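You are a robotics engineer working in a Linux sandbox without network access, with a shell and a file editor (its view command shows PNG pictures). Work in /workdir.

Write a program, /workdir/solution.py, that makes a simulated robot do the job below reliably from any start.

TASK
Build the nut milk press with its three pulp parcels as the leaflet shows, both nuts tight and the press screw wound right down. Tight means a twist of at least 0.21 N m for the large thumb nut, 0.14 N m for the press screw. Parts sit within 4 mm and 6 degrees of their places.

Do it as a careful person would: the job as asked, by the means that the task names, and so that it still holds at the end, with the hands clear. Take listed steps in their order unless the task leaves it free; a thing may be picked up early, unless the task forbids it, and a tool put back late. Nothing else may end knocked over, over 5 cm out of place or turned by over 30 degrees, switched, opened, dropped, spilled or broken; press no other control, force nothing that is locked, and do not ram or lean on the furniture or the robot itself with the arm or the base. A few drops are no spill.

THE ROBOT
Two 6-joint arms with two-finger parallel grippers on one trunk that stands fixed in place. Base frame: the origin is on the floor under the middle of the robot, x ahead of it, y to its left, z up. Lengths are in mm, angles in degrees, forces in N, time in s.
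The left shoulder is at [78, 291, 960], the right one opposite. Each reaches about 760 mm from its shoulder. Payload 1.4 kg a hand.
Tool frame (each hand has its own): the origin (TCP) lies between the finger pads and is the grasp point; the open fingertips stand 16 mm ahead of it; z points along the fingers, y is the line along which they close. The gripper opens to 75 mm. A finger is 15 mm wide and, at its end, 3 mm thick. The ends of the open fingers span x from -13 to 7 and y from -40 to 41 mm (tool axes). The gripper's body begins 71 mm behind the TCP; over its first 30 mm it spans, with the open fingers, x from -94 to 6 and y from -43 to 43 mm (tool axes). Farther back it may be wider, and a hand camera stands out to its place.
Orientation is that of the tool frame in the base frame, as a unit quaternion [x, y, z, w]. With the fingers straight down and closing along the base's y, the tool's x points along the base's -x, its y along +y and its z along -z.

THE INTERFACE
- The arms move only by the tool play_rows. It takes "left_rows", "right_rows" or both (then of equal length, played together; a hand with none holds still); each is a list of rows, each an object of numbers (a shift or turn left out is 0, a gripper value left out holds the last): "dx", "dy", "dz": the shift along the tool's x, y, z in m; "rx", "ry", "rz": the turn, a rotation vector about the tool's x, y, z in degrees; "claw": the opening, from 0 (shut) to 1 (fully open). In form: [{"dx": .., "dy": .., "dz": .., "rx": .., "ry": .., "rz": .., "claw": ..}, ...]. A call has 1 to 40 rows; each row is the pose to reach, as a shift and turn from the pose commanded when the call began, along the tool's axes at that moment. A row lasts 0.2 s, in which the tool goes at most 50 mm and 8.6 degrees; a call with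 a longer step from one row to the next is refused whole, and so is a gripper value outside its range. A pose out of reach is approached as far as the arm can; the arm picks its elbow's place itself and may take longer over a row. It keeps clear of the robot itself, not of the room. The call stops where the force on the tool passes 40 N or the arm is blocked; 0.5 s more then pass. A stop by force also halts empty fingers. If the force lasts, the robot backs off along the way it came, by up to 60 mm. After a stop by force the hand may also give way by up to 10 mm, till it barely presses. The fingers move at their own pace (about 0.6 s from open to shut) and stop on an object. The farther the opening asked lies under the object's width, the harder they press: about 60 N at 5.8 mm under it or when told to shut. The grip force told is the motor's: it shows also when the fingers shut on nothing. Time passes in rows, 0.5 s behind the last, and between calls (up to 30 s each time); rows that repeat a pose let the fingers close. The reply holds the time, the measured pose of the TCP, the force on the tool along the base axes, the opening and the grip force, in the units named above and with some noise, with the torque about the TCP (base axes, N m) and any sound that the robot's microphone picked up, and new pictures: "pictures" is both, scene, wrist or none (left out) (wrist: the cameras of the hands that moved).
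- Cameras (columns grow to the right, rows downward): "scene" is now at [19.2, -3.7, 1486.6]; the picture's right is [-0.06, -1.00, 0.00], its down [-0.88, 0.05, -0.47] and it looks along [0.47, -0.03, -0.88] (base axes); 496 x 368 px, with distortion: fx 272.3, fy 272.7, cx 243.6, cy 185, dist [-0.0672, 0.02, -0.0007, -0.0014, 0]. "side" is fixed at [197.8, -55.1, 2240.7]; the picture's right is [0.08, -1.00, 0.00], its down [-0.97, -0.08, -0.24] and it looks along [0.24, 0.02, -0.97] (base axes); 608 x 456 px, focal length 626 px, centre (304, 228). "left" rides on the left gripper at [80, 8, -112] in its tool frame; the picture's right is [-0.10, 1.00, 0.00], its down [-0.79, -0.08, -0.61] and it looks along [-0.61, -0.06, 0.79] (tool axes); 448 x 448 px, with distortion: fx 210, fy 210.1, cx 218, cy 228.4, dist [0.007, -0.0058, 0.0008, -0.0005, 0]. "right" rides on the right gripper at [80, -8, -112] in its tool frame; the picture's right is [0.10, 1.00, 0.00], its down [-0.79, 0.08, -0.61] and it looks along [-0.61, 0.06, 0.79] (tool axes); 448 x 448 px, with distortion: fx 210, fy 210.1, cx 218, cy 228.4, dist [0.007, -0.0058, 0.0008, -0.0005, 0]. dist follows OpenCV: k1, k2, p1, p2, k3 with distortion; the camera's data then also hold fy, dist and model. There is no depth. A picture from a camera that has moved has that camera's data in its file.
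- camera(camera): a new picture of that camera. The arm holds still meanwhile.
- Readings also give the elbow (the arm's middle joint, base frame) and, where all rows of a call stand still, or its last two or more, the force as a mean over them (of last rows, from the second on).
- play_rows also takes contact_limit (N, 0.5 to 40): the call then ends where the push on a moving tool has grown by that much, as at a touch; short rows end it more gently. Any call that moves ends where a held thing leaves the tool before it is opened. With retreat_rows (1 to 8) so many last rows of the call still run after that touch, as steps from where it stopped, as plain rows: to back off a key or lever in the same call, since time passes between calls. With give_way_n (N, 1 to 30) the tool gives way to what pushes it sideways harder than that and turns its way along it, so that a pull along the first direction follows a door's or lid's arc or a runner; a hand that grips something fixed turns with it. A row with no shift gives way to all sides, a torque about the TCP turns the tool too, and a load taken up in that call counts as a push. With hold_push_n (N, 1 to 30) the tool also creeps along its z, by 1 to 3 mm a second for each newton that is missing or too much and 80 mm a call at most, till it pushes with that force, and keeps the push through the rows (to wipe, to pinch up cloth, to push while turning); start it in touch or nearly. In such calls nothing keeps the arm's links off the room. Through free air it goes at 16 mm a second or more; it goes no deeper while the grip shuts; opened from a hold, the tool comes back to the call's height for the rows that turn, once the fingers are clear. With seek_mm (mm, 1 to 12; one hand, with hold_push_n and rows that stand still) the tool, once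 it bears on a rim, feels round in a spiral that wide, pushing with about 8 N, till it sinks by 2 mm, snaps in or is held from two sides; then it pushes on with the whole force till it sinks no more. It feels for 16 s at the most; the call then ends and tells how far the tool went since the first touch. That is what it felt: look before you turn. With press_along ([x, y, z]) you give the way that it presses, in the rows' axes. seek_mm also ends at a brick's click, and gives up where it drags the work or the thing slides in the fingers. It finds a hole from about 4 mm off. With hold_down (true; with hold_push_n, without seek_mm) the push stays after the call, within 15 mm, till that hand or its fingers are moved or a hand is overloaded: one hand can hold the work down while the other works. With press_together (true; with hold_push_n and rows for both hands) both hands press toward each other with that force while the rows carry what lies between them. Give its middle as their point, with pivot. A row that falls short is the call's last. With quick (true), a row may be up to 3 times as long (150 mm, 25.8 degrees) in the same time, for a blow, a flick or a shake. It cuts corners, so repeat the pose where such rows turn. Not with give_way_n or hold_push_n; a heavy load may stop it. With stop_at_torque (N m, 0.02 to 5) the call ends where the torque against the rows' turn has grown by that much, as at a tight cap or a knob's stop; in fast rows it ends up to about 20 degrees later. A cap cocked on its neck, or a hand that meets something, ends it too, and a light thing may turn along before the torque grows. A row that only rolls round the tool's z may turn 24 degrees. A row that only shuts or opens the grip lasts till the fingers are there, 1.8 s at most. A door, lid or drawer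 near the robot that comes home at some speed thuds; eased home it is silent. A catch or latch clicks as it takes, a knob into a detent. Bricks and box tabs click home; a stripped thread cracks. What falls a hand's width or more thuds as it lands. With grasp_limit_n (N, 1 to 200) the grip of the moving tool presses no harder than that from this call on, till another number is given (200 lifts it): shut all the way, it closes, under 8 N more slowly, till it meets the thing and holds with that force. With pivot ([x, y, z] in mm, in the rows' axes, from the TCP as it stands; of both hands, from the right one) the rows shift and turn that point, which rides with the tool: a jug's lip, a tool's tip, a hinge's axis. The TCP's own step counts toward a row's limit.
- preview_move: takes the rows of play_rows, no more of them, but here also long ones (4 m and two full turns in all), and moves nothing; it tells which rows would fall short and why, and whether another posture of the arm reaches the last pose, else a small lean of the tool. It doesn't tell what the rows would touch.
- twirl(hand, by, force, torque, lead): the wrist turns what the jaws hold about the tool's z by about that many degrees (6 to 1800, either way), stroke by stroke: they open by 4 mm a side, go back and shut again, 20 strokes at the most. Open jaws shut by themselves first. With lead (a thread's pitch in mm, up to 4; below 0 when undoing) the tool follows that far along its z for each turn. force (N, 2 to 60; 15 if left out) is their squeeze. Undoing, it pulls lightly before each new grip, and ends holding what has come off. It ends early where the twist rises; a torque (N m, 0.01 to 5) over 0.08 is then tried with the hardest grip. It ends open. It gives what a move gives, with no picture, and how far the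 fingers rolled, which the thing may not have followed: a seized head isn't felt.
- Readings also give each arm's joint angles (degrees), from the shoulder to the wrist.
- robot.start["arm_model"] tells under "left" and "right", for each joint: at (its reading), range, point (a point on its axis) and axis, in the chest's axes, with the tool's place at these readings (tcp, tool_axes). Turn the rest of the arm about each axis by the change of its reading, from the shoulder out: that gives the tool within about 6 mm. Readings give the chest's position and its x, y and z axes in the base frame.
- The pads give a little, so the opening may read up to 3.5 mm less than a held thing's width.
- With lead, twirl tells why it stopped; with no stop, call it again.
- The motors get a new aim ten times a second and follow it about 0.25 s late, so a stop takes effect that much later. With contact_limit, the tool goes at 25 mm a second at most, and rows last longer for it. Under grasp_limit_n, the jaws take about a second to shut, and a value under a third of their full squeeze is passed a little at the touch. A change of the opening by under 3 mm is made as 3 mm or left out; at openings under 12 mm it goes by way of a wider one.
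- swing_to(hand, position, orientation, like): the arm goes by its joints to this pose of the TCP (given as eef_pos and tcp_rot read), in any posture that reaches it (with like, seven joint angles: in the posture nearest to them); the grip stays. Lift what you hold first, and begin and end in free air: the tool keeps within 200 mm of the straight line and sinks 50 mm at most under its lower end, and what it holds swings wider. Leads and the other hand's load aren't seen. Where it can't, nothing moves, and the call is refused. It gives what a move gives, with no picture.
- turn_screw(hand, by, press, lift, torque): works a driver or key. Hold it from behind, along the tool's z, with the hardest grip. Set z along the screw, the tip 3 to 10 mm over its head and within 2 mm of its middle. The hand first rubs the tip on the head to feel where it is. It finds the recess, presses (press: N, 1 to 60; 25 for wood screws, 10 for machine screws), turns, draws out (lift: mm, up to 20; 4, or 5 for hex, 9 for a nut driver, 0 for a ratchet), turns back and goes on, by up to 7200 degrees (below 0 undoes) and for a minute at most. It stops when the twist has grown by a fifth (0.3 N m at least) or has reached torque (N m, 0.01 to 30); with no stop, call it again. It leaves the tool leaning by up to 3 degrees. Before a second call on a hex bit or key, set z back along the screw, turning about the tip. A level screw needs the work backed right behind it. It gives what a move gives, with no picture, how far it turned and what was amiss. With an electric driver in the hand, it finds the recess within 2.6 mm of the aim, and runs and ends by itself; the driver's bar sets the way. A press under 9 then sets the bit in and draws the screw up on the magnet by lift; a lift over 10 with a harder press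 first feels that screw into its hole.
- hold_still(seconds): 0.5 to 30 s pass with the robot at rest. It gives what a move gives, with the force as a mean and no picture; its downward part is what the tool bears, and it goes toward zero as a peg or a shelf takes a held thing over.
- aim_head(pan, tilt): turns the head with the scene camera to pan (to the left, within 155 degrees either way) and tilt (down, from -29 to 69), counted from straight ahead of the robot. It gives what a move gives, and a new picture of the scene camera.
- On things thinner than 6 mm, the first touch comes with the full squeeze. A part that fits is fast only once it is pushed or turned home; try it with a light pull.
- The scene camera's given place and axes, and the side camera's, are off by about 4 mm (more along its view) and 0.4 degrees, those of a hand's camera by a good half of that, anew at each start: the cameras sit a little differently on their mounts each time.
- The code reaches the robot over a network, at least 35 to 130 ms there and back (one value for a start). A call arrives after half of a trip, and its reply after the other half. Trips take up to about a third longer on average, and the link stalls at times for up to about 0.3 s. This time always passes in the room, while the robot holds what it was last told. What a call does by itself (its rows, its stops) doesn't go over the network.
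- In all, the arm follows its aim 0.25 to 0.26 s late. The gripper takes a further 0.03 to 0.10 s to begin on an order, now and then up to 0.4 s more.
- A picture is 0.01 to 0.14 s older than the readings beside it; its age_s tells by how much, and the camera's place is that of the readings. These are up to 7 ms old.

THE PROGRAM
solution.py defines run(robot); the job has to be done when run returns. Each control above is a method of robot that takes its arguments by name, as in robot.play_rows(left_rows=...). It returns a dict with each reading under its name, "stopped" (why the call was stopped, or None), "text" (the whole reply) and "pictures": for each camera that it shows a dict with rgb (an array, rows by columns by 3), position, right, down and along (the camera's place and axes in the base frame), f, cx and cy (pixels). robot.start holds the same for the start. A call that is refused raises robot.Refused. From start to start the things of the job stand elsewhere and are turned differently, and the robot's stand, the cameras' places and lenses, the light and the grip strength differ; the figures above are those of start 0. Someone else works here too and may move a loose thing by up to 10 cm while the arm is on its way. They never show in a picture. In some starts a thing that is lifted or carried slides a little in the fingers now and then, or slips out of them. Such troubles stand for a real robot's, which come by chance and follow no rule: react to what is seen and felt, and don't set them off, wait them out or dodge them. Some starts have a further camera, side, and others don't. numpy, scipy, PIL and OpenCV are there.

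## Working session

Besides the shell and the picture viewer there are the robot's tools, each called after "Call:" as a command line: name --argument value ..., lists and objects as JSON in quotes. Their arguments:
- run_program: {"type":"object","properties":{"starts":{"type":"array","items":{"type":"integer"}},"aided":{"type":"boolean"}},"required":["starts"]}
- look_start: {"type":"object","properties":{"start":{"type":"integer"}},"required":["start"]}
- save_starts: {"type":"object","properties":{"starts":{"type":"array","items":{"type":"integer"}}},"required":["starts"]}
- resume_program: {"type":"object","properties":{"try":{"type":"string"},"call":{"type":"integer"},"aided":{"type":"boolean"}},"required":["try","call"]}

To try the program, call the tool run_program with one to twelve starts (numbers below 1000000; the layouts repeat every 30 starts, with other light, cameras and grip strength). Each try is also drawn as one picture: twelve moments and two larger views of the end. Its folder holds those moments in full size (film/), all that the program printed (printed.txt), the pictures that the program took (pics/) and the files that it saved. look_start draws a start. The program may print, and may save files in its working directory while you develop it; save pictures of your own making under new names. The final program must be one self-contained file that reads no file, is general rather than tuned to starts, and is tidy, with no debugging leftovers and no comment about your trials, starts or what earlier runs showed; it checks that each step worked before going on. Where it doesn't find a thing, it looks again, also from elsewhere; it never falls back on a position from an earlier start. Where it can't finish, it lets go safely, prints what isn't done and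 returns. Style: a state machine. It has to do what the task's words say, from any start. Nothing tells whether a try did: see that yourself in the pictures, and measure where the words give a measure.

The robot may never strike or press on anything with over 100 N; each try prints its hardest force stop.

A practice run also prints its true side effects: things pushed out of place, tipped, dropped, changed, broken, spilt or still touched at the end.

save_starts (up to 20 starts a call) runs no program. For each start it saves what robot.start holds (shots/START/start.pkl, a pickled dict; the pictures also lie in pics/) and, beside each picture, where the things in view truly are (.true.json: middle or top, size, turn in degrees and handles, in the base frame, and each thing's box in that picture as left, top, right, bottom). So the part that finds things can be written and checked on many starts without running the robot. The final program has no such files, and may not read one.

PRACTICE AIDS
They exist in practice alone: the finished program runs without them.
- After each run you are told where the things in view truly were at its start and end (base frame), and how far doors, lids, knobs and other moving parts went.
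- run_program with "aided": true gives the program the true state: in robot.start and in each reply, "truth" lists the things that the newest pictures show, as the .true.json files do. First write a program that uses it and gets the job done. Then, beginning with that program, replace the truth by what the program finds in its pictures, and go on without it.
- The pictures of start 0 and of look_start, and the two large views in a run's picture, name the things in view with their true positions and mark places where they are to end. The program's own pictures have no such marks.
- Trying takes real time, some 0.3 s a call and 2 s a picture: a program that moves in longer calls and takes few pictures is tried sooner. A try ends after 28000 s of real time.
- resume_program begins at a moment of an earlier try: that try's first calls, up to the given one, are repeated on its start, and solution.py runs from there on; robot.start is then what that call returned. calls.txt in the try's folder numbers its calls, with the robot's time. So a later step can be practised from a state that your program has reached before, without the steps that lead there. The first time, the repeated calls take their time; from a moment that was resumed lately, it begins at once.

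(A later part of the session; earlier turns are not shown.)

```bash
cd /workdir; ls runs/003_start2 runs/003_start2/*/; head -c 6000 runs/003_start2/printed.txt | cut -c1-600; cat runs/003_start2/calls.txt | head -20 | cut -c1-200
```

```text
runs/003_start2:
calls.txt
film
film.png
pics
printed.txt
solution.py

runs/003_start2/film/:
00_0s.png
01_4s.png
02_4s.png
03_9s.png
04_16s.png
05_23s.png
06_23s.png
07_30s.png
08_35s.png
09_37s.png
10_37s.png
11_37s.png

runs/003_start2/pics/:
000_left.json
000_left.png
000_right.json
000_right.png
000_scene.json
000_scene.png
000_side.json
000_side.png
002_left.json
002_left.png
002_scene.json
002_scene.png
004_left.json
004_left.png
006_left.json
006_left.png
008_left.json
008_left.png
012_left.json
012_left.png
014_left.json
014_left.png
017_left.json
017_left.png
020_left.json
020_left.png
023_left.json
023_left.png
025_left.json
025_left.png
030_left.json
030_left.png
032_left.json
032_left.png
035_left.json
035_left.png
037_scene.json
037_scene.png
['Refused', 'start']
[{'name': 'press base', 'centre': [437.0, 300.0, 846.0], 'size': [240.0, 195.0, 212.0], 'yaw': -99.0, 'tilt': 0, 'foot_top_z': [740.0, 952.0]}, {'name': 'catch cup', 'centre': [256.0, 125.0, 758.0], 'size': [55.0, 55.0, 36.0], 'yaw': 0.0, 'tilt': 0, 'foot_top_z': [740.0, 776.0]}, {'name': 'brass sieve', 'centre': [227.0, 7.0, 752.0], 'size': [57.0, 57.0, 24.0], 'yaw': -123.0, 'tilt': 0, 'foot_top_z': [740.0, 764.0]}, {'name': 'drip pan', 'centre': [538.0, 78.0, 748.0], 'size': [140.0, 132.0, 17.0], 'yaw': -90.0, 'tilt': 0, 'foot_top_z': [740.0, 757.0]}, {'name': 'short drain rack', 'centre': [
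go left [ 450.  340. 1060.] err [-4.4  2.3 -8.4] [-0.1  3.3  0.7] F [4.7, 1.9, 3.5] q [-8.0, -5.8, 0.0, 103.6, 35.8, 84.3, -6.2] stop None t 2.4
go left [ 600.  340. 1020.] err [-6.5 -0.3  5.6] [ 0.6 -0.4 -0.3] F [-7.1, -0.4, -3.0] q [-5.8, 17.3, 0.0, 93.2, 9.4, 84.4, -2.5] stop None t 4.1
clock: 4.1
left_eef_pos: [593.5, 339.7, 1025.6]
left_tcp_rot: [0.0, 0.864, -0.006, 0.503]
left_force: [-7.1, -0.4, -3.0]
left_wrist_torque: [0.03, 0.14, -0.1]
left_opening: 75.1
left_gripper_force: 0.1
left_joint angles: [-5.8, 17.3, 0.0, 93.2, 9.4, 84.4, -2.5]
left_elbow: [157.9, 310.0, 1212.2]
right_eef_pos: [267.1, 25.1, 981.5]
right_tcp_rot: [-0.013, 1.0, 0.011, -0.005]
right_force: [0.1, 0.3, 0.0]
right_wrist_torque: [-0.02, -0.01, 0.01]
right_opening: 75.1
right_gripper_force: 0.0
right_joint angles: [51.9, 32.0, 0.0, 63.3, 84.2, 88.7, 50.4]
right_elbow: [159.0, -173.9, 1183.7]
left joints allow a turn about the tool's z of: [110.0, -120.0]
chest position: [-0.0, 0.0, 959.9]
chest axes: [[1.0, 0.0, 0.0], [0.0, 1.0, 0.0], [0.0, 0.0, 1.0]]
head pan, tilt: [30.0, 63.1]
go left [ 756.3  470.  1022.4] err [-45.4 -43.8  40.2] [-1.8 -8.2 -0.7] F [-6.5, -1.7, -0.5] q [-13.1, 57.9, 0.0, 19.8, 39.5, 80.2, -5.4] stop None t 5.8
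go left [ 756.3  340.  1022.4] err [-47.6  83.1  28.2] [-1.3 -6.2 -0.7] F [-7.0, -3.0, -1.7] q [-12.8, 58.3, 0.0, 20.5, 40.5, 80.1, -5.5] stop None t 6.7
go left [ 756.3  210.  1022.4] err [-40.1 169.4  24.8] [ 1.1 -5.8  0.6] F [-6.0, 0.2, -1.0] q [-8.8, 59.7, 0.0, 18.1, 41.8, 81.2, -4.9] stop None t 7.8
go left [ 600.  340. 1020.] err [ -3.4   2.3 -28.9] [ 0.1  5.6 -0.6] F [7.6, 2.0, 0.8] q [-5.7, 22.2, 0.0, 90.1, 13.4, 85.3, -2.8] stop None t 9.4
go left [721.2 470.  939.6] err [ 3.9  3.5 48.5] [-3.  -6.  -0.3] F [-7.0, -2.5, -0.4] q [-17.0, 65.6, 0.0, 20.9, 33.1, 78.1, -8.2] stop None t 12.0
go left [721.2 340.  939.6] err [-11.2  -5.1 -43. ] [2.9 5.5 0.3] F [12.4, 1.1, 1.0] q [-4.5, 58.7, 0.0, 47.5, 24.4, 83.6, -3.4] stop None t 14.1
go left [721.2 210.  939.6] err [ 7.4  1.9 23.6] [ 0.1 -3.6  0.2] F [-5.2, 1.5, -1.8] q [9.1, 57.7, 0.0, 40.3, 23.9, 97.5, 4.6] stop None t 16.1
go left [ 600.  340. 1020.] err [-3.1  1.4 -5. ] [-3.1  2.5 -1.7] F [7.3, 0.5, 2.4] q [-4.6, 19.6, 0.0, 90.4, 12.4, 89.1, -0.8] stop None t 18.1
go left [693.9 470.  875.2] err [ 7.1 -5.6 23.9] [ 0.2 -3.4  1.1] F [-12.6, -3.5, -0.4] q [-17.4, 55.5, 0.0, 58.7, 8.7, 75.0, -10.4] stop None t 20.7
go left [693.9 340.  875.2] err [ -9.5  -6.  -33.2] [2.7 4.2 0.9] F [11.0, 1.1, -2.0] q [-4.5, 53.4, 0.0, 71.2, 4.9, 84.0, -3.8] stop None t 22.7
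go left [693.9 210.  875.2] err [-0.   2.6 -3.4] [-0.2  0.1  0.6] F [-2.5, 0.9, -2.2] q [9.6, 52.4, 0.0, 68.5, 4.5, 98.0, 4.9] stop None t 24.9
go left [ 600.  340. 1020.] err [ 8.8  2.6 23.3] [-2.7 -4.7 -2. ] F [7.9, 0.2, 2.9] q [-5.0, 17.9, 0.0, 91.7, 5.7, 88.2, -0.3] stop None t 27.1
go left [ 350.  340. 1020.] err [1.7 0.5 3.6] [ 1.1 -1.6  1.1] F [2.1, -0.4, 0.2] q [-7.4, 14.2, 0.0, 78.4, 86.0, 88.6, -8.5] stop None t 29.8
go left [280. 340. 900.] err [-12.9   0.6   4.4] [0.3 3.6 0.2] F [5.3, -0.6, 0.4] q [-9.0, 2.2, 0.0, 120.5, 60.7, 90.3, -9.2] stop None t 31.8
go left [260. 200. 860.] err [2.1 7.4 2. ] [-0.2 -1.6  0.8] F [0.3, 0.6, 3.0] q [21.2, 3.4, 0.0, 128.8, 46.4, 90.8, 20.4] stop None t 33.8
go left [300. 260. 900.] err [-2.  -1.4 -6.4] [-0.8 -1.  -0.9] F [-6.4, 0.5, -1.8] q [8.8, 5.3, 0.0, 118.9, 54.9, 91.0, 9.6] stop None t 35.4
left hand would fall short: row 1 (row 1: joint 4 at its end (1 is at the shoulder); short by 85.0 mm and 0.0 degrees; no clear posture reaches the last pose from here; it does with the tool turned by [0.0, -30.0, -1.0] degrees about the base axes)
clock: 36.8
left_eef_pos: [298.1, 2
1 2.4 s play_rows
2 4.1 s play_rows
3 5.8 s play_rows
4 5.9 s camera
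5 6.7 s play_rows
6 6.8 s camera
7 7.8 s play_rows
8 7.8 s camera
9 9.4 s play_rows
10 12.0 s play_rows
11 12.1 s camera
12 14.1 s play_rows
13 14.1 s camera
14 16.1 s play_rows
15 16.1 s camera
16 18.1 s play_rows
17 20.7 s play_rows
18 20.7 s camera
19 22.7 s play_rows
20 22.9 s camera
```

View /workdir/runs/003_start2/film.png

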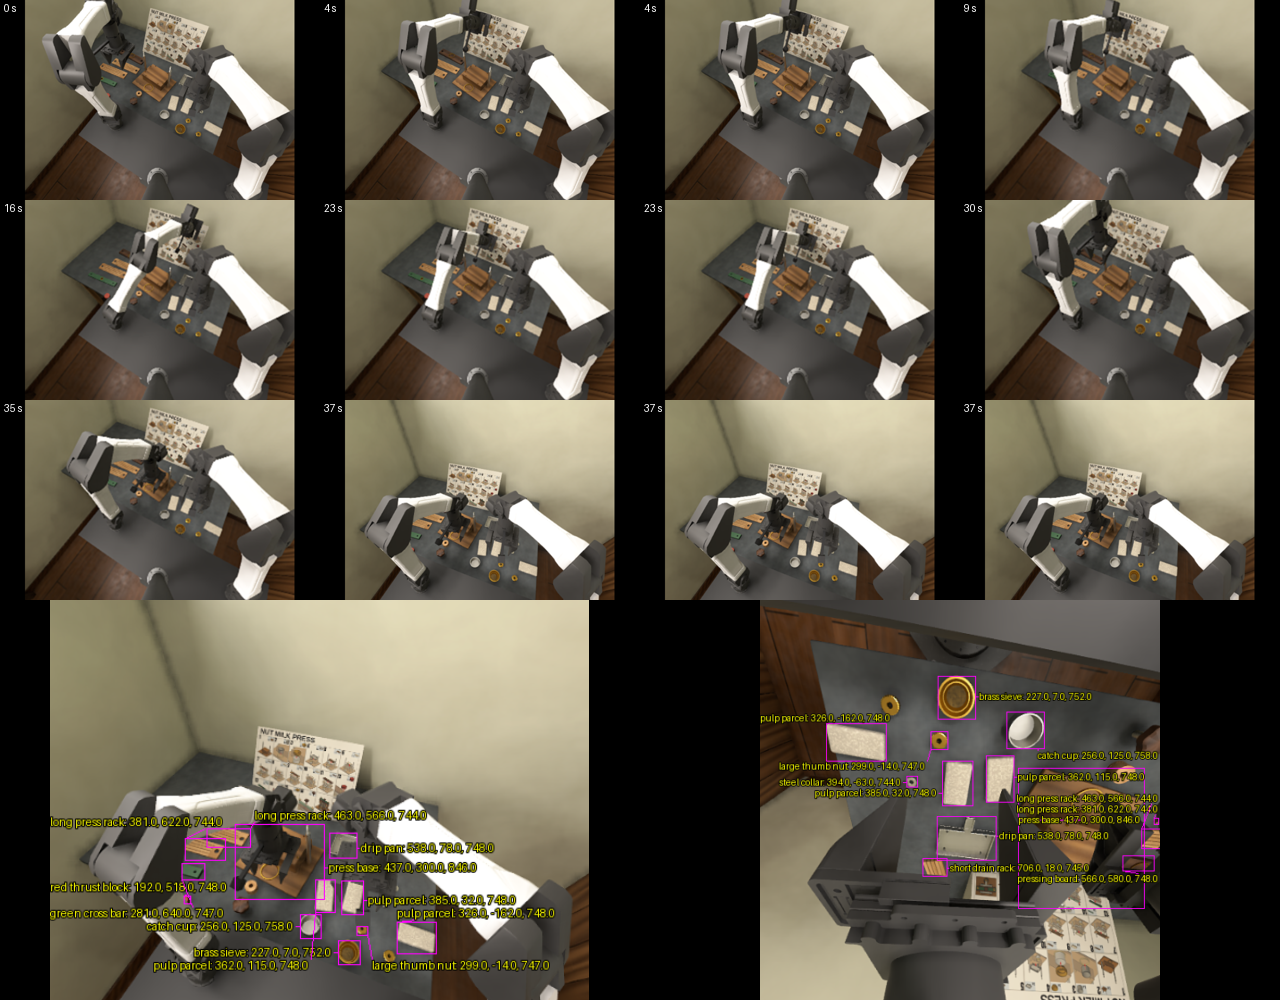

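```bash
cd /workdir; python3 -c "
from PIL import Image
import glob
fs=sorted(glob.glob('runs/003_start2/pics/*_left.png'))[1:]
print(fs)
W=Image.new('RGB',(448*4,448*4))
for i,f in enumerate(fs):
    W.paste(Image.open(f).rotate(180),(448*(i%4),448*(i//4)))
W.save('w/a.png')
"
```

```text
['runs/003_start2/pics/002_left.png', 'runs/003_start2/pics/004_left.png', 'runs/003_start2/pics/006_left.png', 'runs/003_start2/pics/008_left.png', 'runs/003_start2/pics/012_left.png', 'runs/003_start2/pics/014_left.png', 'runs/003_start2/pics/017_left.png', 'runs/003_start2/pics/020_left.png', 'runs/003_start2/pics/023_left.png', 'runs/003_start2/pics/025_left.png', 'runs/003_start2/pics/030_left.png', 'runs/003_start2/pics/032_left.png', 'runs/003_start2/pics/035_left.png']
```

View /workdir/w/a.png

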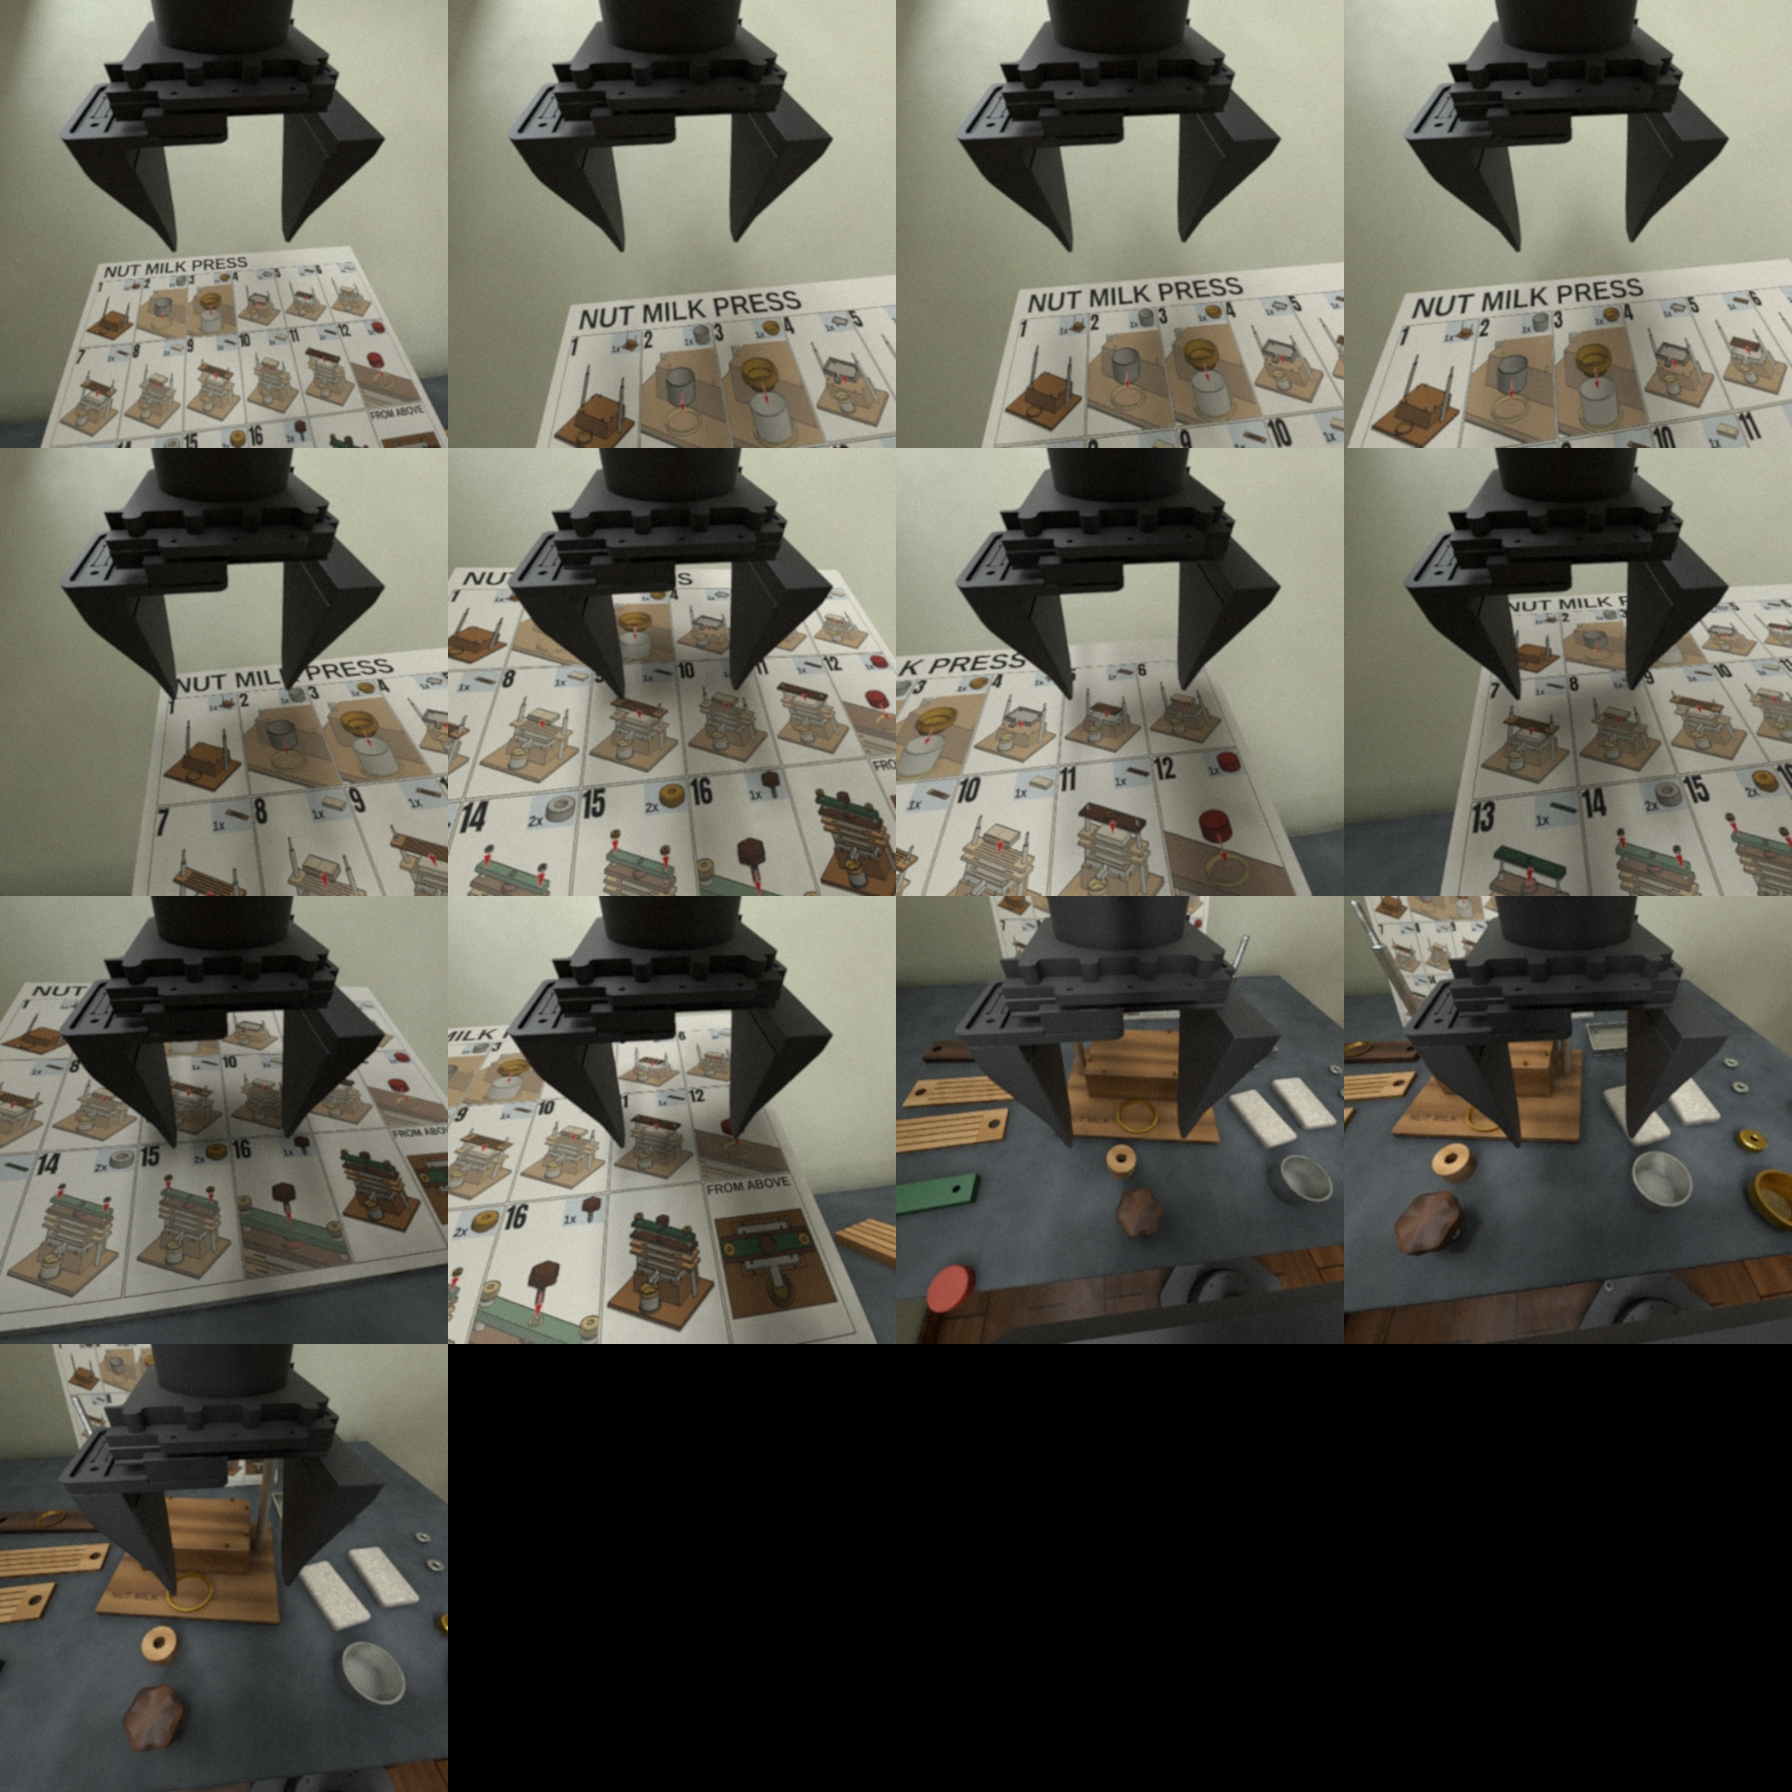

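```bash
cd /workdir; python3 -c "
from PIL import Image
W=Image.new('RGB',(1800,1400))
P='runs/003_start2/pics/'
W.paste(Image.open(P+'025_left.png').rotate(180).crop((0,270,448,448)).resize((1792,712),Image.BICUBIC),(0,0))
W.paste(Image.open(P+'017_left.png').rotate(180).crop((0,220,340,448)).resize((1020,684),Image.BICUBIC),(0,712))
W.paste(Image.open(P+'023_left.png').rotate(180).crop((0,230,250,420)).resize((750,570),Image.BICUBIC),(1030,712))
W.point(lambda v:min(255,v*1.3)).save('w/a.png')
"
```

```text
(no output)
```

View /workdir/w/a.png

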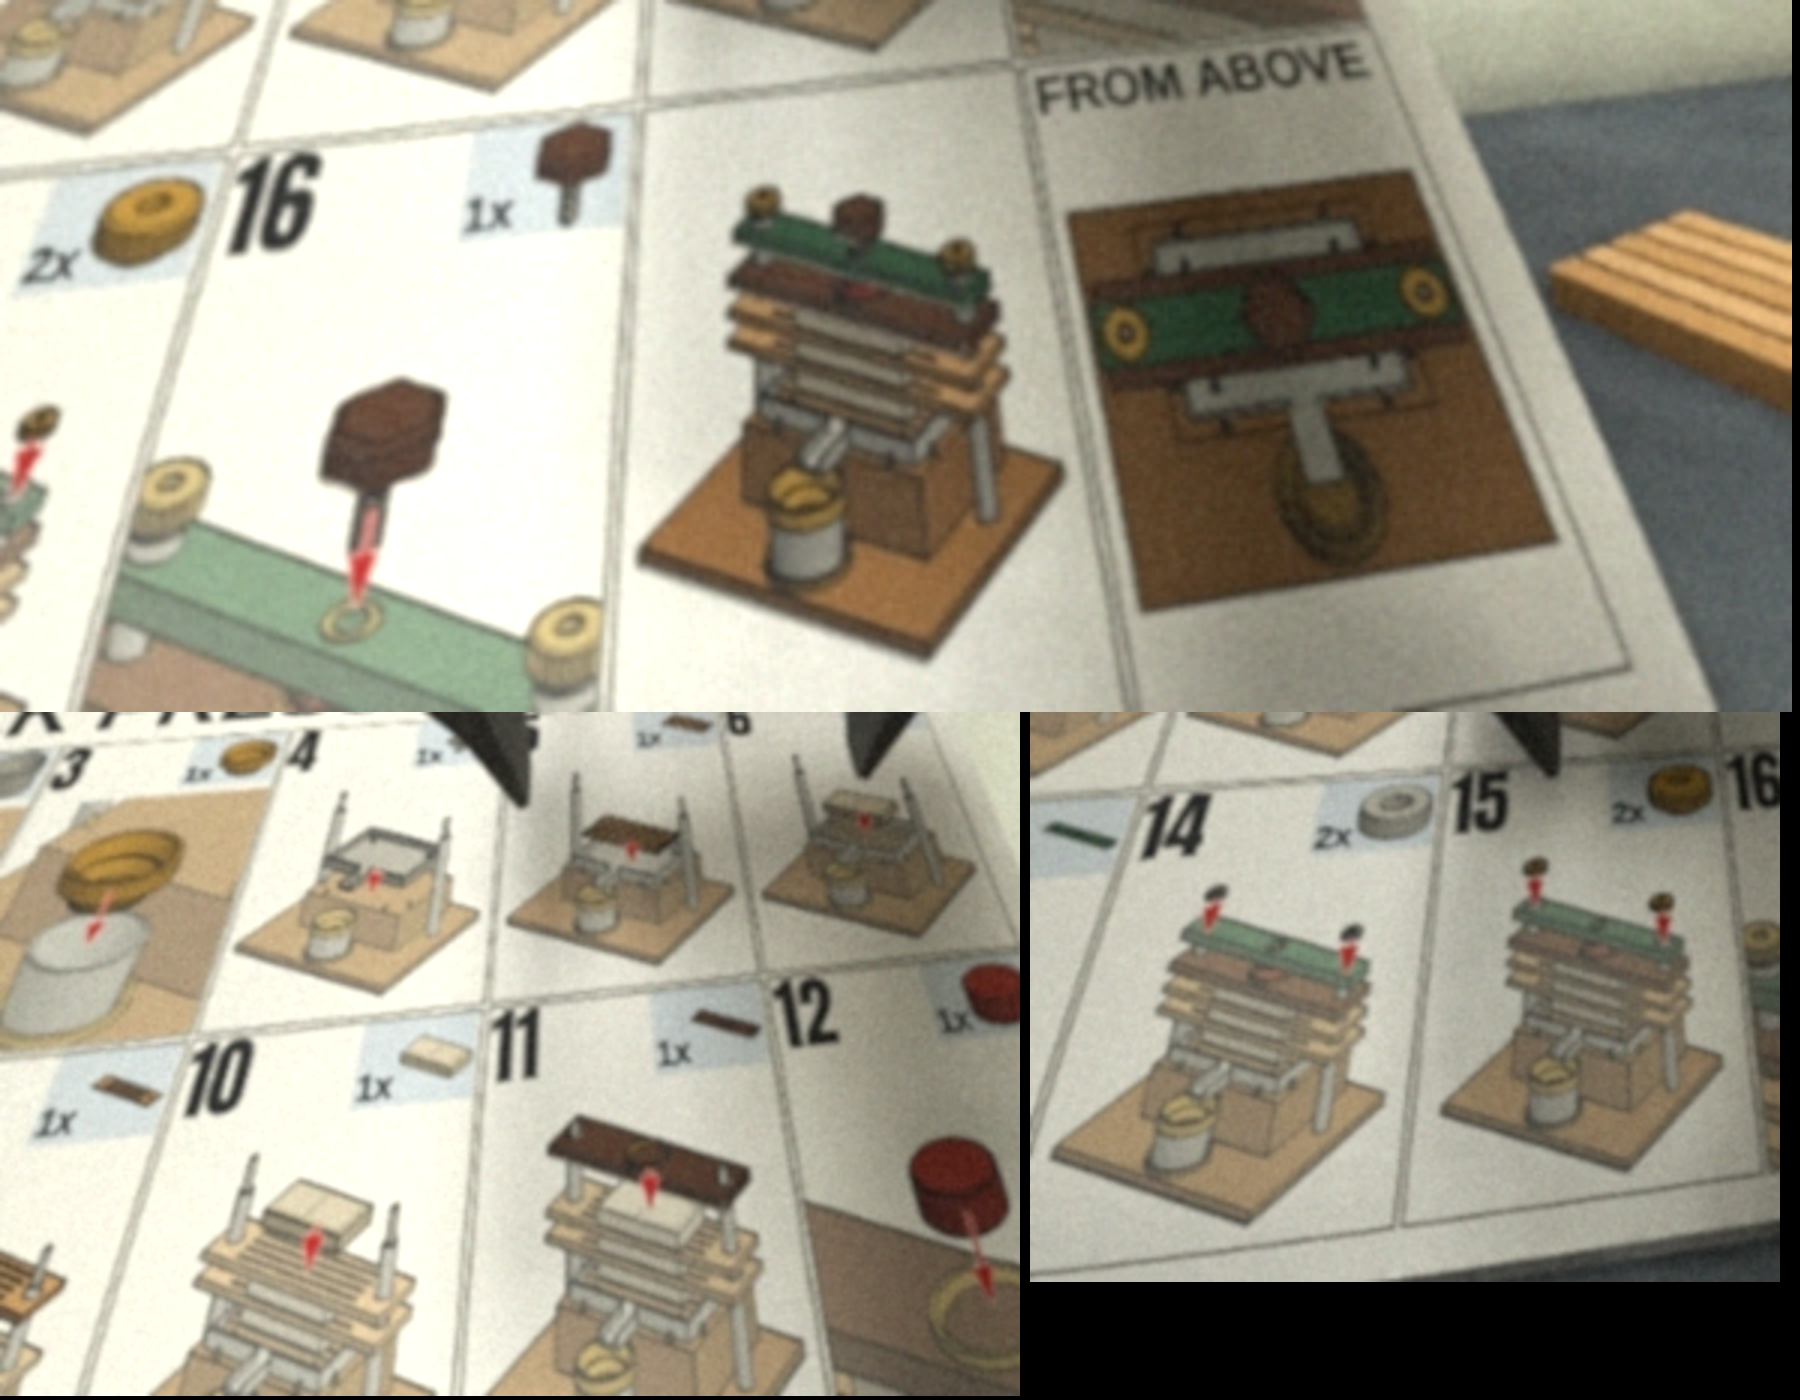

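```bash
cd /workdir; cat > w/zero.py <<'E'
import pickle,numpy as np
from scipy.spatial.transform import Rotation as Rot
np.set_printoptions(precision=2,suppress=True,linewidth=200)
for h in ('left','right'):
  A=[]
  for s in range(30):
    m=pickle.load(open(f'shots/{s}/start.pkl','rb'))['arm_model'][h]
    P=np.array(m['point']+[m['tcp']]);X=np.vstack([m['axis'],m['tool_axes']])
    ref=[0,0,0,90,90,90,0]
    for j in (0,1,3,4,5,6):
        R=Rot.from_rotvec(X[j]/np.linalg.norm(X[j])*np.radians(ref[j]-m['at'][j])).as_matrix()
        P[j+1:]=(P[j+1:]-P[j])@R.T+P[j]; X[j+1:]=X[j+1:]@R.T
    A.append((P,X))
  print(h);print(np.mean([a[0] for a in A],0),np.std([a[0] for a in A],0).max());print(np.mean([a[1] for a in A],0)*100)
E
python3 w/zero.py
```

```text
left
[[ 60.   300.   -40.9 ]
 [ 80.   299.97  -0.  ]
 [ 80.   299.97  -0.  ]
 [ 79.99 299.98 264.  ]
 [325.   299.98 324.  ]
 [364.51 300.01 250.02]
 [324.99 299.99 214.69]
 [281.01 300.01  83.7 ]] 0.037792964249623626
[[   0.    0. -100.]
 [  -0.  100.    0.]
 [   0.    0.    0.]
 [  -0.  100.    0.]
 [  -0.  100.    0.]
 [ 100.    0.    0.]
 [  -0.   -0.  100.]
 [-100.   -0.   -0.]
 [  -0.  100.    0.]
 [   0.    0. -100.]]
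right
[[  60.   -300.    -40.9 ]
 [  80.   -299.98   -0.  ]
 [  80.   -299.98   -0.  ]
 [  80.01 -299.98  264.01]
 [ 325.01 -299.97  324.01]
 [ 364.51 -300.    250.01]
 [ 325.   -300.    214.7 ]
 [ 280.99 -300.     83.7 ]] 0.0366892285010052
[[   0.    0.  100.]
 [  -0.  100.    0.]
 [   0.    0.    0.]
 [  -0.  100.    0.]
 [  -0.  100.    0.]
 [-100.   -0.    0.]
 [  -0.   -0. -100.]
 [-100.   -0.    0.]
 [  -0.  100.   -0.]
 [  -0.   -0. -100.]]
```

```bash
cd /workdir; cat > w/kin.py <<'E'
import numpy as np, json, pickle, time
from scipy.spatial.transform import Rotation as Rot
np.set_printoptions(precision=2,suppress=True,linewidth=200)
def T_of(R,p):
    T=np.eye(4);T[:3,:3]=R;T[:3,3]=p;return T
def Rx(a):
    c,s=np.cos(np.radians(a)),np.sin(np.radians(a));return np.array([[1,0,0],[0,c,-s],[0,s,c]])
def Ry(a):
    c,s=np.cos(np.radians(a)),np.sin(np.radians(a));return np.array([[c,0,s],[0,1,0],[-s,0,c]])
def Rz(a):
    c,s=np.cos(np.radians(a)),np.sin(np.radians(a));return np.array([[c,-s,0],[s,c,0],[0,0,1]])
DOWN=np.diag([-1.,1,-1])
SIDE={'left':1,'right':-1}
def tool(pos,heading,tilt=0.,roll=0.):
    return T_of(Rz(heading)@Ry(-tilt)@DOWN@Rz(roll),pos)
def q_of(h,r):
    s=SIDE[h];return np.array([-s*r[0],r[1],r[3],r[4],s*(r[5]-90),-s*r[6]])
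def chain(h,q):
    o=np.array([60.,300*SIDE[h],960]);R=Rz(q[0]);P=[o];A=[R[:,2]]
    p=o+R@[20,0,0];P.append(p);A.append(R[:,1])
    R=R@Ry(q[1]);p=p+R@[0,0,264];P.append(p);A.append(R[:,1])
    R=R@Ry(q[2]-90);p=p+R@[245,0,60];P.append(p);A.append(R[:,1])
    R=R@Ry(q[3]-90);p=p+R@[0,0,-74];P.append(p);A.append(R[:,0])
    R=R@Rx(q[4])@DOWN;P.append(p);A.append(R[:,2])
    R=R@Rz(q[5]);p=p+R@[44,0,166.3]
    return T_of(R,p),np.array(P),np.array(A)
def fk(h,q): return chain(h,q)[0]
def jac(h,q):
    T,P,A=chain(h,q);return np.vstack([np.cross(A,T[:3,3]-P).T/1000,A.T])
LO=np.array([-140,-88,15,-88,-88,-118.]);HI=np.array([140,118,175,88,88,118.])
def ik(h,T):
    R=T[:3,:3];w=T[:3,3]-R@[44,0,166.3]-[60,300*SIDE[h],960]
    a=np.degrees(np.arctan2(w[1],w[0]));M=Rz(-a)@R;z=M[:,2]
    q5=np.degrees(np.arcsin(np.clip(z[1],-1,1)));p=np.degrees(np.arctan2(-z[0],-z[2]))
    N=(Ry(p)@Rx(q5)@DOWN).T@M;q6=np.degrees(np.arctan2(N[1,0],N[0,0]))
    j=Rz(-a)@w+Ry(p)@[0,0,74]-[20,0,0];d=np.hypot(j[0],j[2]);L=np.hypot(245,60)
    c=(d*d-264**2-L*L)/(2*264*L)
    if abs(c)>1: return None
    e=np.arccos(c);q2=np.degrees(np.arctan2(j[0],j[2])-np.arctan2(L*np.sin(e),264+L*c))
    q3=np.degrees(e+np.arctan2(60,245))
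    return np.array([a,q2,q3,p+180-q2-q3,q5,q6])
def ok(q,m=0): return q is not None and (q>=LO+m).all() and (q<=HI-m).all()
class Bot:
    def __init__(s,robot):
        s.r=robot;s.last=dict(robot.start);s.cmd={h:s.pose(h) for h in SIDE};s.log=[]
    def upd(s,rep,tag=None):
        s.last.update(rep)
        s.log.append(dict(tag=tag,cmd={h:s.cmd[h].copy() for h in SIDE},rep={k:v for k,v in rep.items()}))
        return rep
    def save(s,name='log.pkl'): pickle.dump(s.log,open(name,'wb'))
    def pose(s,h):
        return T_of(Rot.from_quat(s.last[h+'_tcp_rot']).as_matrix(),s.last[h+'_eef_pos'])
    def q(s,h): return q_of(h,s.last[h+'_joint angles'])
    def swing(s,h,T,tag=None):
        rep=s.r.swing_to(hand=h,position=[float(v) for v in T[:3,3]],orientation=[float(v) for v in Rot.from_matrix(T[:3,:3]).as_quat()])
        s.cmd[h]=T.copy();return s.upd(rep,tag)
    def play(s,h,Ts,claw=None,tag=None,**kw):
        rows=[];I=np.linalg.inv(s.cmd[h])
        for T in Ts:
            D=I@T;r=Rot.from_matrix(D[:3,:3]).as_rotvec(degrees=True);p=D[:3,3]/1000
            row=dict(dx=p[0],dy=p[1],dz=p[2],rx=r[0],ry=r[1],rz=r[2])
            if claw is not None: row['claw']=claw
            rows.append({k:float(v) for k,v in row.items()})
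        rep=s.r.play_rows(**{h+'_rows':rows},**kw)
        s.cmd[h]=Ts[-1].copy()
        if rep['stopped']:
            print('STOP',rep['stopped']);s.cmd[h]=T_of(Rot.from_quat(rep[h+'_tcp_rot']).as_matrix(),rep[h+'_eef_pos'])
        return s.upd(rep,tag)
    def line(s,A,B,step=30.,astep=6.):
        rv=Rot.from_matrix(A[:3,:3].T@B[:3,:3]).as_rotvec()
        n=int(max(1,np.ceil(np.linalg.norm(B[:3,3]-A[:3,3])/step),np.ceil(np.degrees(np.linalg.norm(rv))/astep)))
        return [T_of(A[:3,:3]@Rot.from_rotvec(rv*i/n).as_matrix(),A[:3,3]+(B[:3,3]-A[:3,3])*i/n) for i in range(1,n+1)]
    def go(s,h,T,claw=None,step=30.,astep=6.,hold=0,tag=None,**kw):
        assert ok(ik(h,T)),(T,ik(h,T))
        Ts=s.line(s.cmd[h],T,step,astep)+[T]*hold
        for i in range(0,len(Ts),40):
            rep=s.play(h,Ts[i:i+40],claw,tag,**kw)
            if rep['stopped']: break
        return rep
    def pic(s,cam,tag=None):
        return s.upd(s.r.camera(camera=cam),tag)['pictures'][cam]
    def show(s,h,msg=''):
        print(msg,'t',s.last['clock'],'pos',np.array(s.last[h+'_eef_pos']),'lag',ik(h,s.cmd[h])-s.q(h),'F',s.last[h+'_force'],'M',s.last[h+'_wrist_torque'],'open',s.last[h+'_opening'],s.last[h+'_gripper_force'])
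E
cd w; python3 -c "
from kin import *
for s in range(3):
  d=pickle.load(open(f'../shots/{s}/start.pkl','rb'))
  for h in SIDE:
    q=q_of(h,d['arm_model'][h]['at']);T=fk(h,q)
    print(T[:3,3]-d[h+'_eef_pos'],Rot.from_matrix(T[:3,:3]).as_quat()*1000,d[h+'_tcp_rot'],ik(h,T)-q)
q=np.array([20,30,70,20,35,50.]);print(ik('left',fk('left',q)))
"; cd ..; cat w/kin.py > solution.py; cat >> solution.py <<'E'
def run(robot):
    b=Bot(robot);t0=time.time()
    for h,T in (('left',tool([400,330,930],0,0)),('left',tool([650,330,990],0,55)),('right',tool([450,-300,900],0,10))):
        b.swing(h,T,'swing');b.show(h,'swing')
        q0=ik(h,T)
        for k in list(np.arange(0,4.1,.5))+list(np.arange(3.5,-4.1,-.5))+list(np.arange(-3.5,0.1,.5)):
            b.play(h,[fk(h,q0+k*np.array([1,-1,1,1,1,1]))],tag='step');b.show(h,k)
        b.upd(robot.hold_still(seconds=3),'hold');b.show(h,'hold')
    print(time.time()-t0)
    b.save()
E
```

```text
[-0.09  0.11  0.07] [  3.55 999.92 -12.29   0.11] [0.004, 1.0, -0.012, 0.0] [ 0.  0.  0. -0.  0.  0.]
[ 0.08  0.21 -0.21] [  8.35 999.9    4.17 -11.  ] [0.009, 1.0, 0.005, -0.011] [ 0. -0.  0. -0.  0. -0.]
[-0.25  0.18  0.14] [  4.68 999.94  -0.45   9.71] [0.005, 1.0, 0.0, 0.01] [-0. -0.  0.  0.  0.  0.]
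[0.01 0.1  0.29] [ -9.92 999.92   0.84   7.23] [-0.01, 1.0, 0.001, 0.007] [ 0.  0. -0.  0.  0.  0.]
[ 0.08 -0.08  0.1 ] [ -5.88 999.94   6.99   5.46] [-0.006, 1.0, 0.007, 0.005] [ 0. -0.  0. -0. -0.  0.]
[0.12 0.02 0.04] [-12.36 999.85  10.62  -5.67] [-0.012, 1.0, 0.01, -0.005] [ 0.  0.  0. -0. -0.  0.]
[20. 30. 70. 20. 35. 50.]
```

Call:
run_program --starts '[0]'

```text
start 0: the program ran to its end; ended at 97 s after 105 calls; force stops 0; side effects: none; picture: runs/004_start0/film.png
truly, at the start (base frame, mm): press base middle [607.0, 54.0, 846.0], turned -89.0 degrees; catch cup middle [434.0, 40.0, 758.0], turned -29.0 degrees; brass sieve middle [458.0, -46.0, 752.0], turned -94.0 degrees; drip pan middle [688.0, -172.0, 748.0], turned -90.0 degrees; short drain rack middle [722.0, -319.0, 745.0], turned 14.0 degrees; pulp parcel middle [481.0, -130.0, 748.0], turned 1.0 degrees; long press rack middle [553.0, 364.0, 744.0], turned -89.0 degrees; pulp parcel middle [536.0, -222.0, 748.0], turned -2.0 degrees; long press rack middle [722.0, 365.0, 744.0], turned -174.0 degrees; pulp parcel middle [563.0, -359.0, 748.0], turned -125.0 degrees; pressing board middle [751.0, 154.0, 748.0], turned -89.0 degrees; red thrust block middle [362.0, 34.0, 748.0], turned -85.0 degrees; green cross bar middle [418.0, 323.0, 747.0], turned 83.0 degrees; steel collar middle [391.0, -342.0, 744.0], turned 87.0 degrees; steel collar middle [374.0, -56.0, 744.0], turned -158.0 degrees; large thumb nut middle [422.0, -210.0, 747.0], turned -61.0 degrees
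truly, at the end (base frame, mm): press base middle [607.0, 54.0, 846.0], turned -89.0 degrees; catch cup middle [434.0, 40.0, 758.0], turned -29.0 degrees; brass sieve middle [458.0, -46.0, 752.0], turned -94.0 degrees; drip pan middle [688.0, -172.0, 748.0], turned -90.0 degrees; short drain rack middle [722.0, -319.0, 745.0], turned 14.0 degrees; pulp parcel middle [481.0, -130.0, 748.0], turned 1.0 degrees; long press rack middle [553.0, 364.0, 744.0], turned -89.0 degrees; pulp parcel middle [536.0, -222.0, 748.0], turned -2.0 degrees; long press rack middle [722.0, 365.0, 744.0], turned -174.0 degrees; pulp parcel middle [563.0, -359.0, 748.0], turned -125.0 degrees; pressing board middle [751.0, 154.0, 748.0], turned -89.0 degrees; red thrust block middle [362.0, 34.0, 748.0], turned -85.0 degrees; green cross bar middle [418.0, 323.0, 747.0], turned 83.0 degrees; steel collar middle [391.0, -342.0, 744.0], turned 87.0 degrees; steel collar middle [374.0, -56.0, 744.0], turned -158.0 degrees; large thumb nut middle [422.0, -210.0, 747.0], turned -61.0 degrees
 -0.07] open 75.0 0.1
0.0 t 80.3 pos [ 439.4 -293.6  902.6] lag [-0.3   1.34 -1.45 -1.1  -1.4  -0.9 ] F [-7.1, 1.0, -1.2] M [0.08, 0.09, -0.07] open 75.0 0.0
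-0.5 t 81.1 pos [ 443.5 -298.6  901.9] lag [-0.4   1.24 -1.15 -1.4  -1.1  -0.9 ] F [-7.1, 0.6, -0.7] M [0.09, 0.08, -0.07] open 75.0 0.2
-1.0 t 82.0 pos [ 448.  -303.1  900.4] lag [-0.4   1.04 -0.95 -1.5  -1.2  -1.  ] F [-7.5, 0.3, -1.3] M [0.11, 0.09, -0.05] open 75.0 0.1
-1.5 t 82.8 pos [ 451.1 -307.9  900.2] lag [-0.6   1.44 -1.45 -1.3  -1.   -1.2 ] F [-7.2, 0.5, -0.5] M [0.12, 0.09, -0.02] open 75.0 0.0
-2.0 t 83.6 pos [ 455.4 -313.9  898.5] lag [-0.4   1.24 -1.25 -1.5  -1.3  -0.9 ] F [-8.5, 0.5, -1.0] M [0.14, 0.09, -0.05] open 75.0 0.0
-2.5 t 84.4 pos [ 460.8 -319.4  897.6] lag [-0.4   1.34 -1.35 -1.1  -1.2  -1.1 ] F [-6.1, 1.8, -1.3] M [0.15, 0.12, -0.1] open 75.0 0.0
-3.0 t 85.2 pos [ 463.1 -324.4  896.2] lag [-0.5   1.44 -1.55 -1.1  -1.   -1.2 ] F [-8.7, 1.3, -1.2] M [0.08, 0.14, -0.08] open 75.0 0.0
-3.5 t 86.1 pos [ 466.2 -329.9  894.5] lag [-0.5   1.44 -1.75 -1.   -1.3  -1.3 ] F [-8.1, 1.7, -0.9] M [0.12, 0.11, -0.03] open 75.0 0.1
-4.0 t 87.0 pos [ 469.6 -335.8  894.8] lag [-0.4   1.64 -1.75 -1.2  -1.3  -0.9 ] F [-8.6, 1.2, -0.5] M [0.15, 0.14, -0.05] open 75.0 0.1
-3.5 t 87.8 pos [ 470.3 -334.3  894.8] lag [-0.2   1.14 -1.25 -0.6  -0.8  -0.4 ] F [-2.2, 0.0, 1.0] M [0.08, 0.08, 0.04] open 75.0 0.1
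-3.0 t 88.6 pos [ 470.4 -333.3  895.1] lag [ 0.2   0.64 -0.75 -0.1  -0.3   0.1 ] F [-2.7, 0.4, -0.4] M [0.05, -0.03, 0.05] open 75.0 0.1
-2.5 t 89.4 pos [ 470.6 -330.1  895.1] lag [ 0.3   0.14 -0.25  0.4   0.1   0.6 ] F [2.2, -0.6, 0.9] M [-0.01, -0.01, 0.11] open 75.0 0.0
-2.0 t 90.4 pos [ 470.8 -325.7  895.2] lag [ 0.3  -0.36  0.25  0.9   0.5   0.9 ] F [1.5, -0.2, 0.7] M [-0.04, -0.07, 0.07] open 75.0 0.0
-1.5 t 91.3 pos [ 468.8 -321.9  894. ] lag [ 0.3  -0.76  0.45  1.2   0.9   0.8 ] F [4.6, -1.4, -0.2] M [-0.08, -0.1, 0.06] open 75.0 0.0
-1.0 t 92.1 pos [ 465.  -317.7  892.2] lag [ 0.4  -1.26  0.55  1.4   1.2   1.1 ] F [7.8, -0.4, 0.1] M [-0.12, -0.11, 0.08] open 75.0 0.1
-0.5 t 92.9 pos [ 462.  -312.6  890.9] lag [ 0.5  -1.76  0.75  1.4   1.1   0.9 ] F [8.0, -1.9, 0.1] M [-0.11, -0.1, 0.06] open 75.0 0.1
0.0 t 93.7 pos [ 458.3 -306.7  891.9] lag [ 0.3  -1.66  0.65  1.6   1.4   1.  ] F [7.9, -0.7, 0.1] M [-0.13, -0.08, 0.08] open 75.0 0.0
hold t 97.3 pos [ 456.9 -305.8  891.5] lag [ 0.2  -1.66  0.45  1.4   1.2   0.7 ] F [7.2, -0.6, 0.7] M [-0.08, -0.11, 0.09] open 75.0 0.2
49.25125813484192
```

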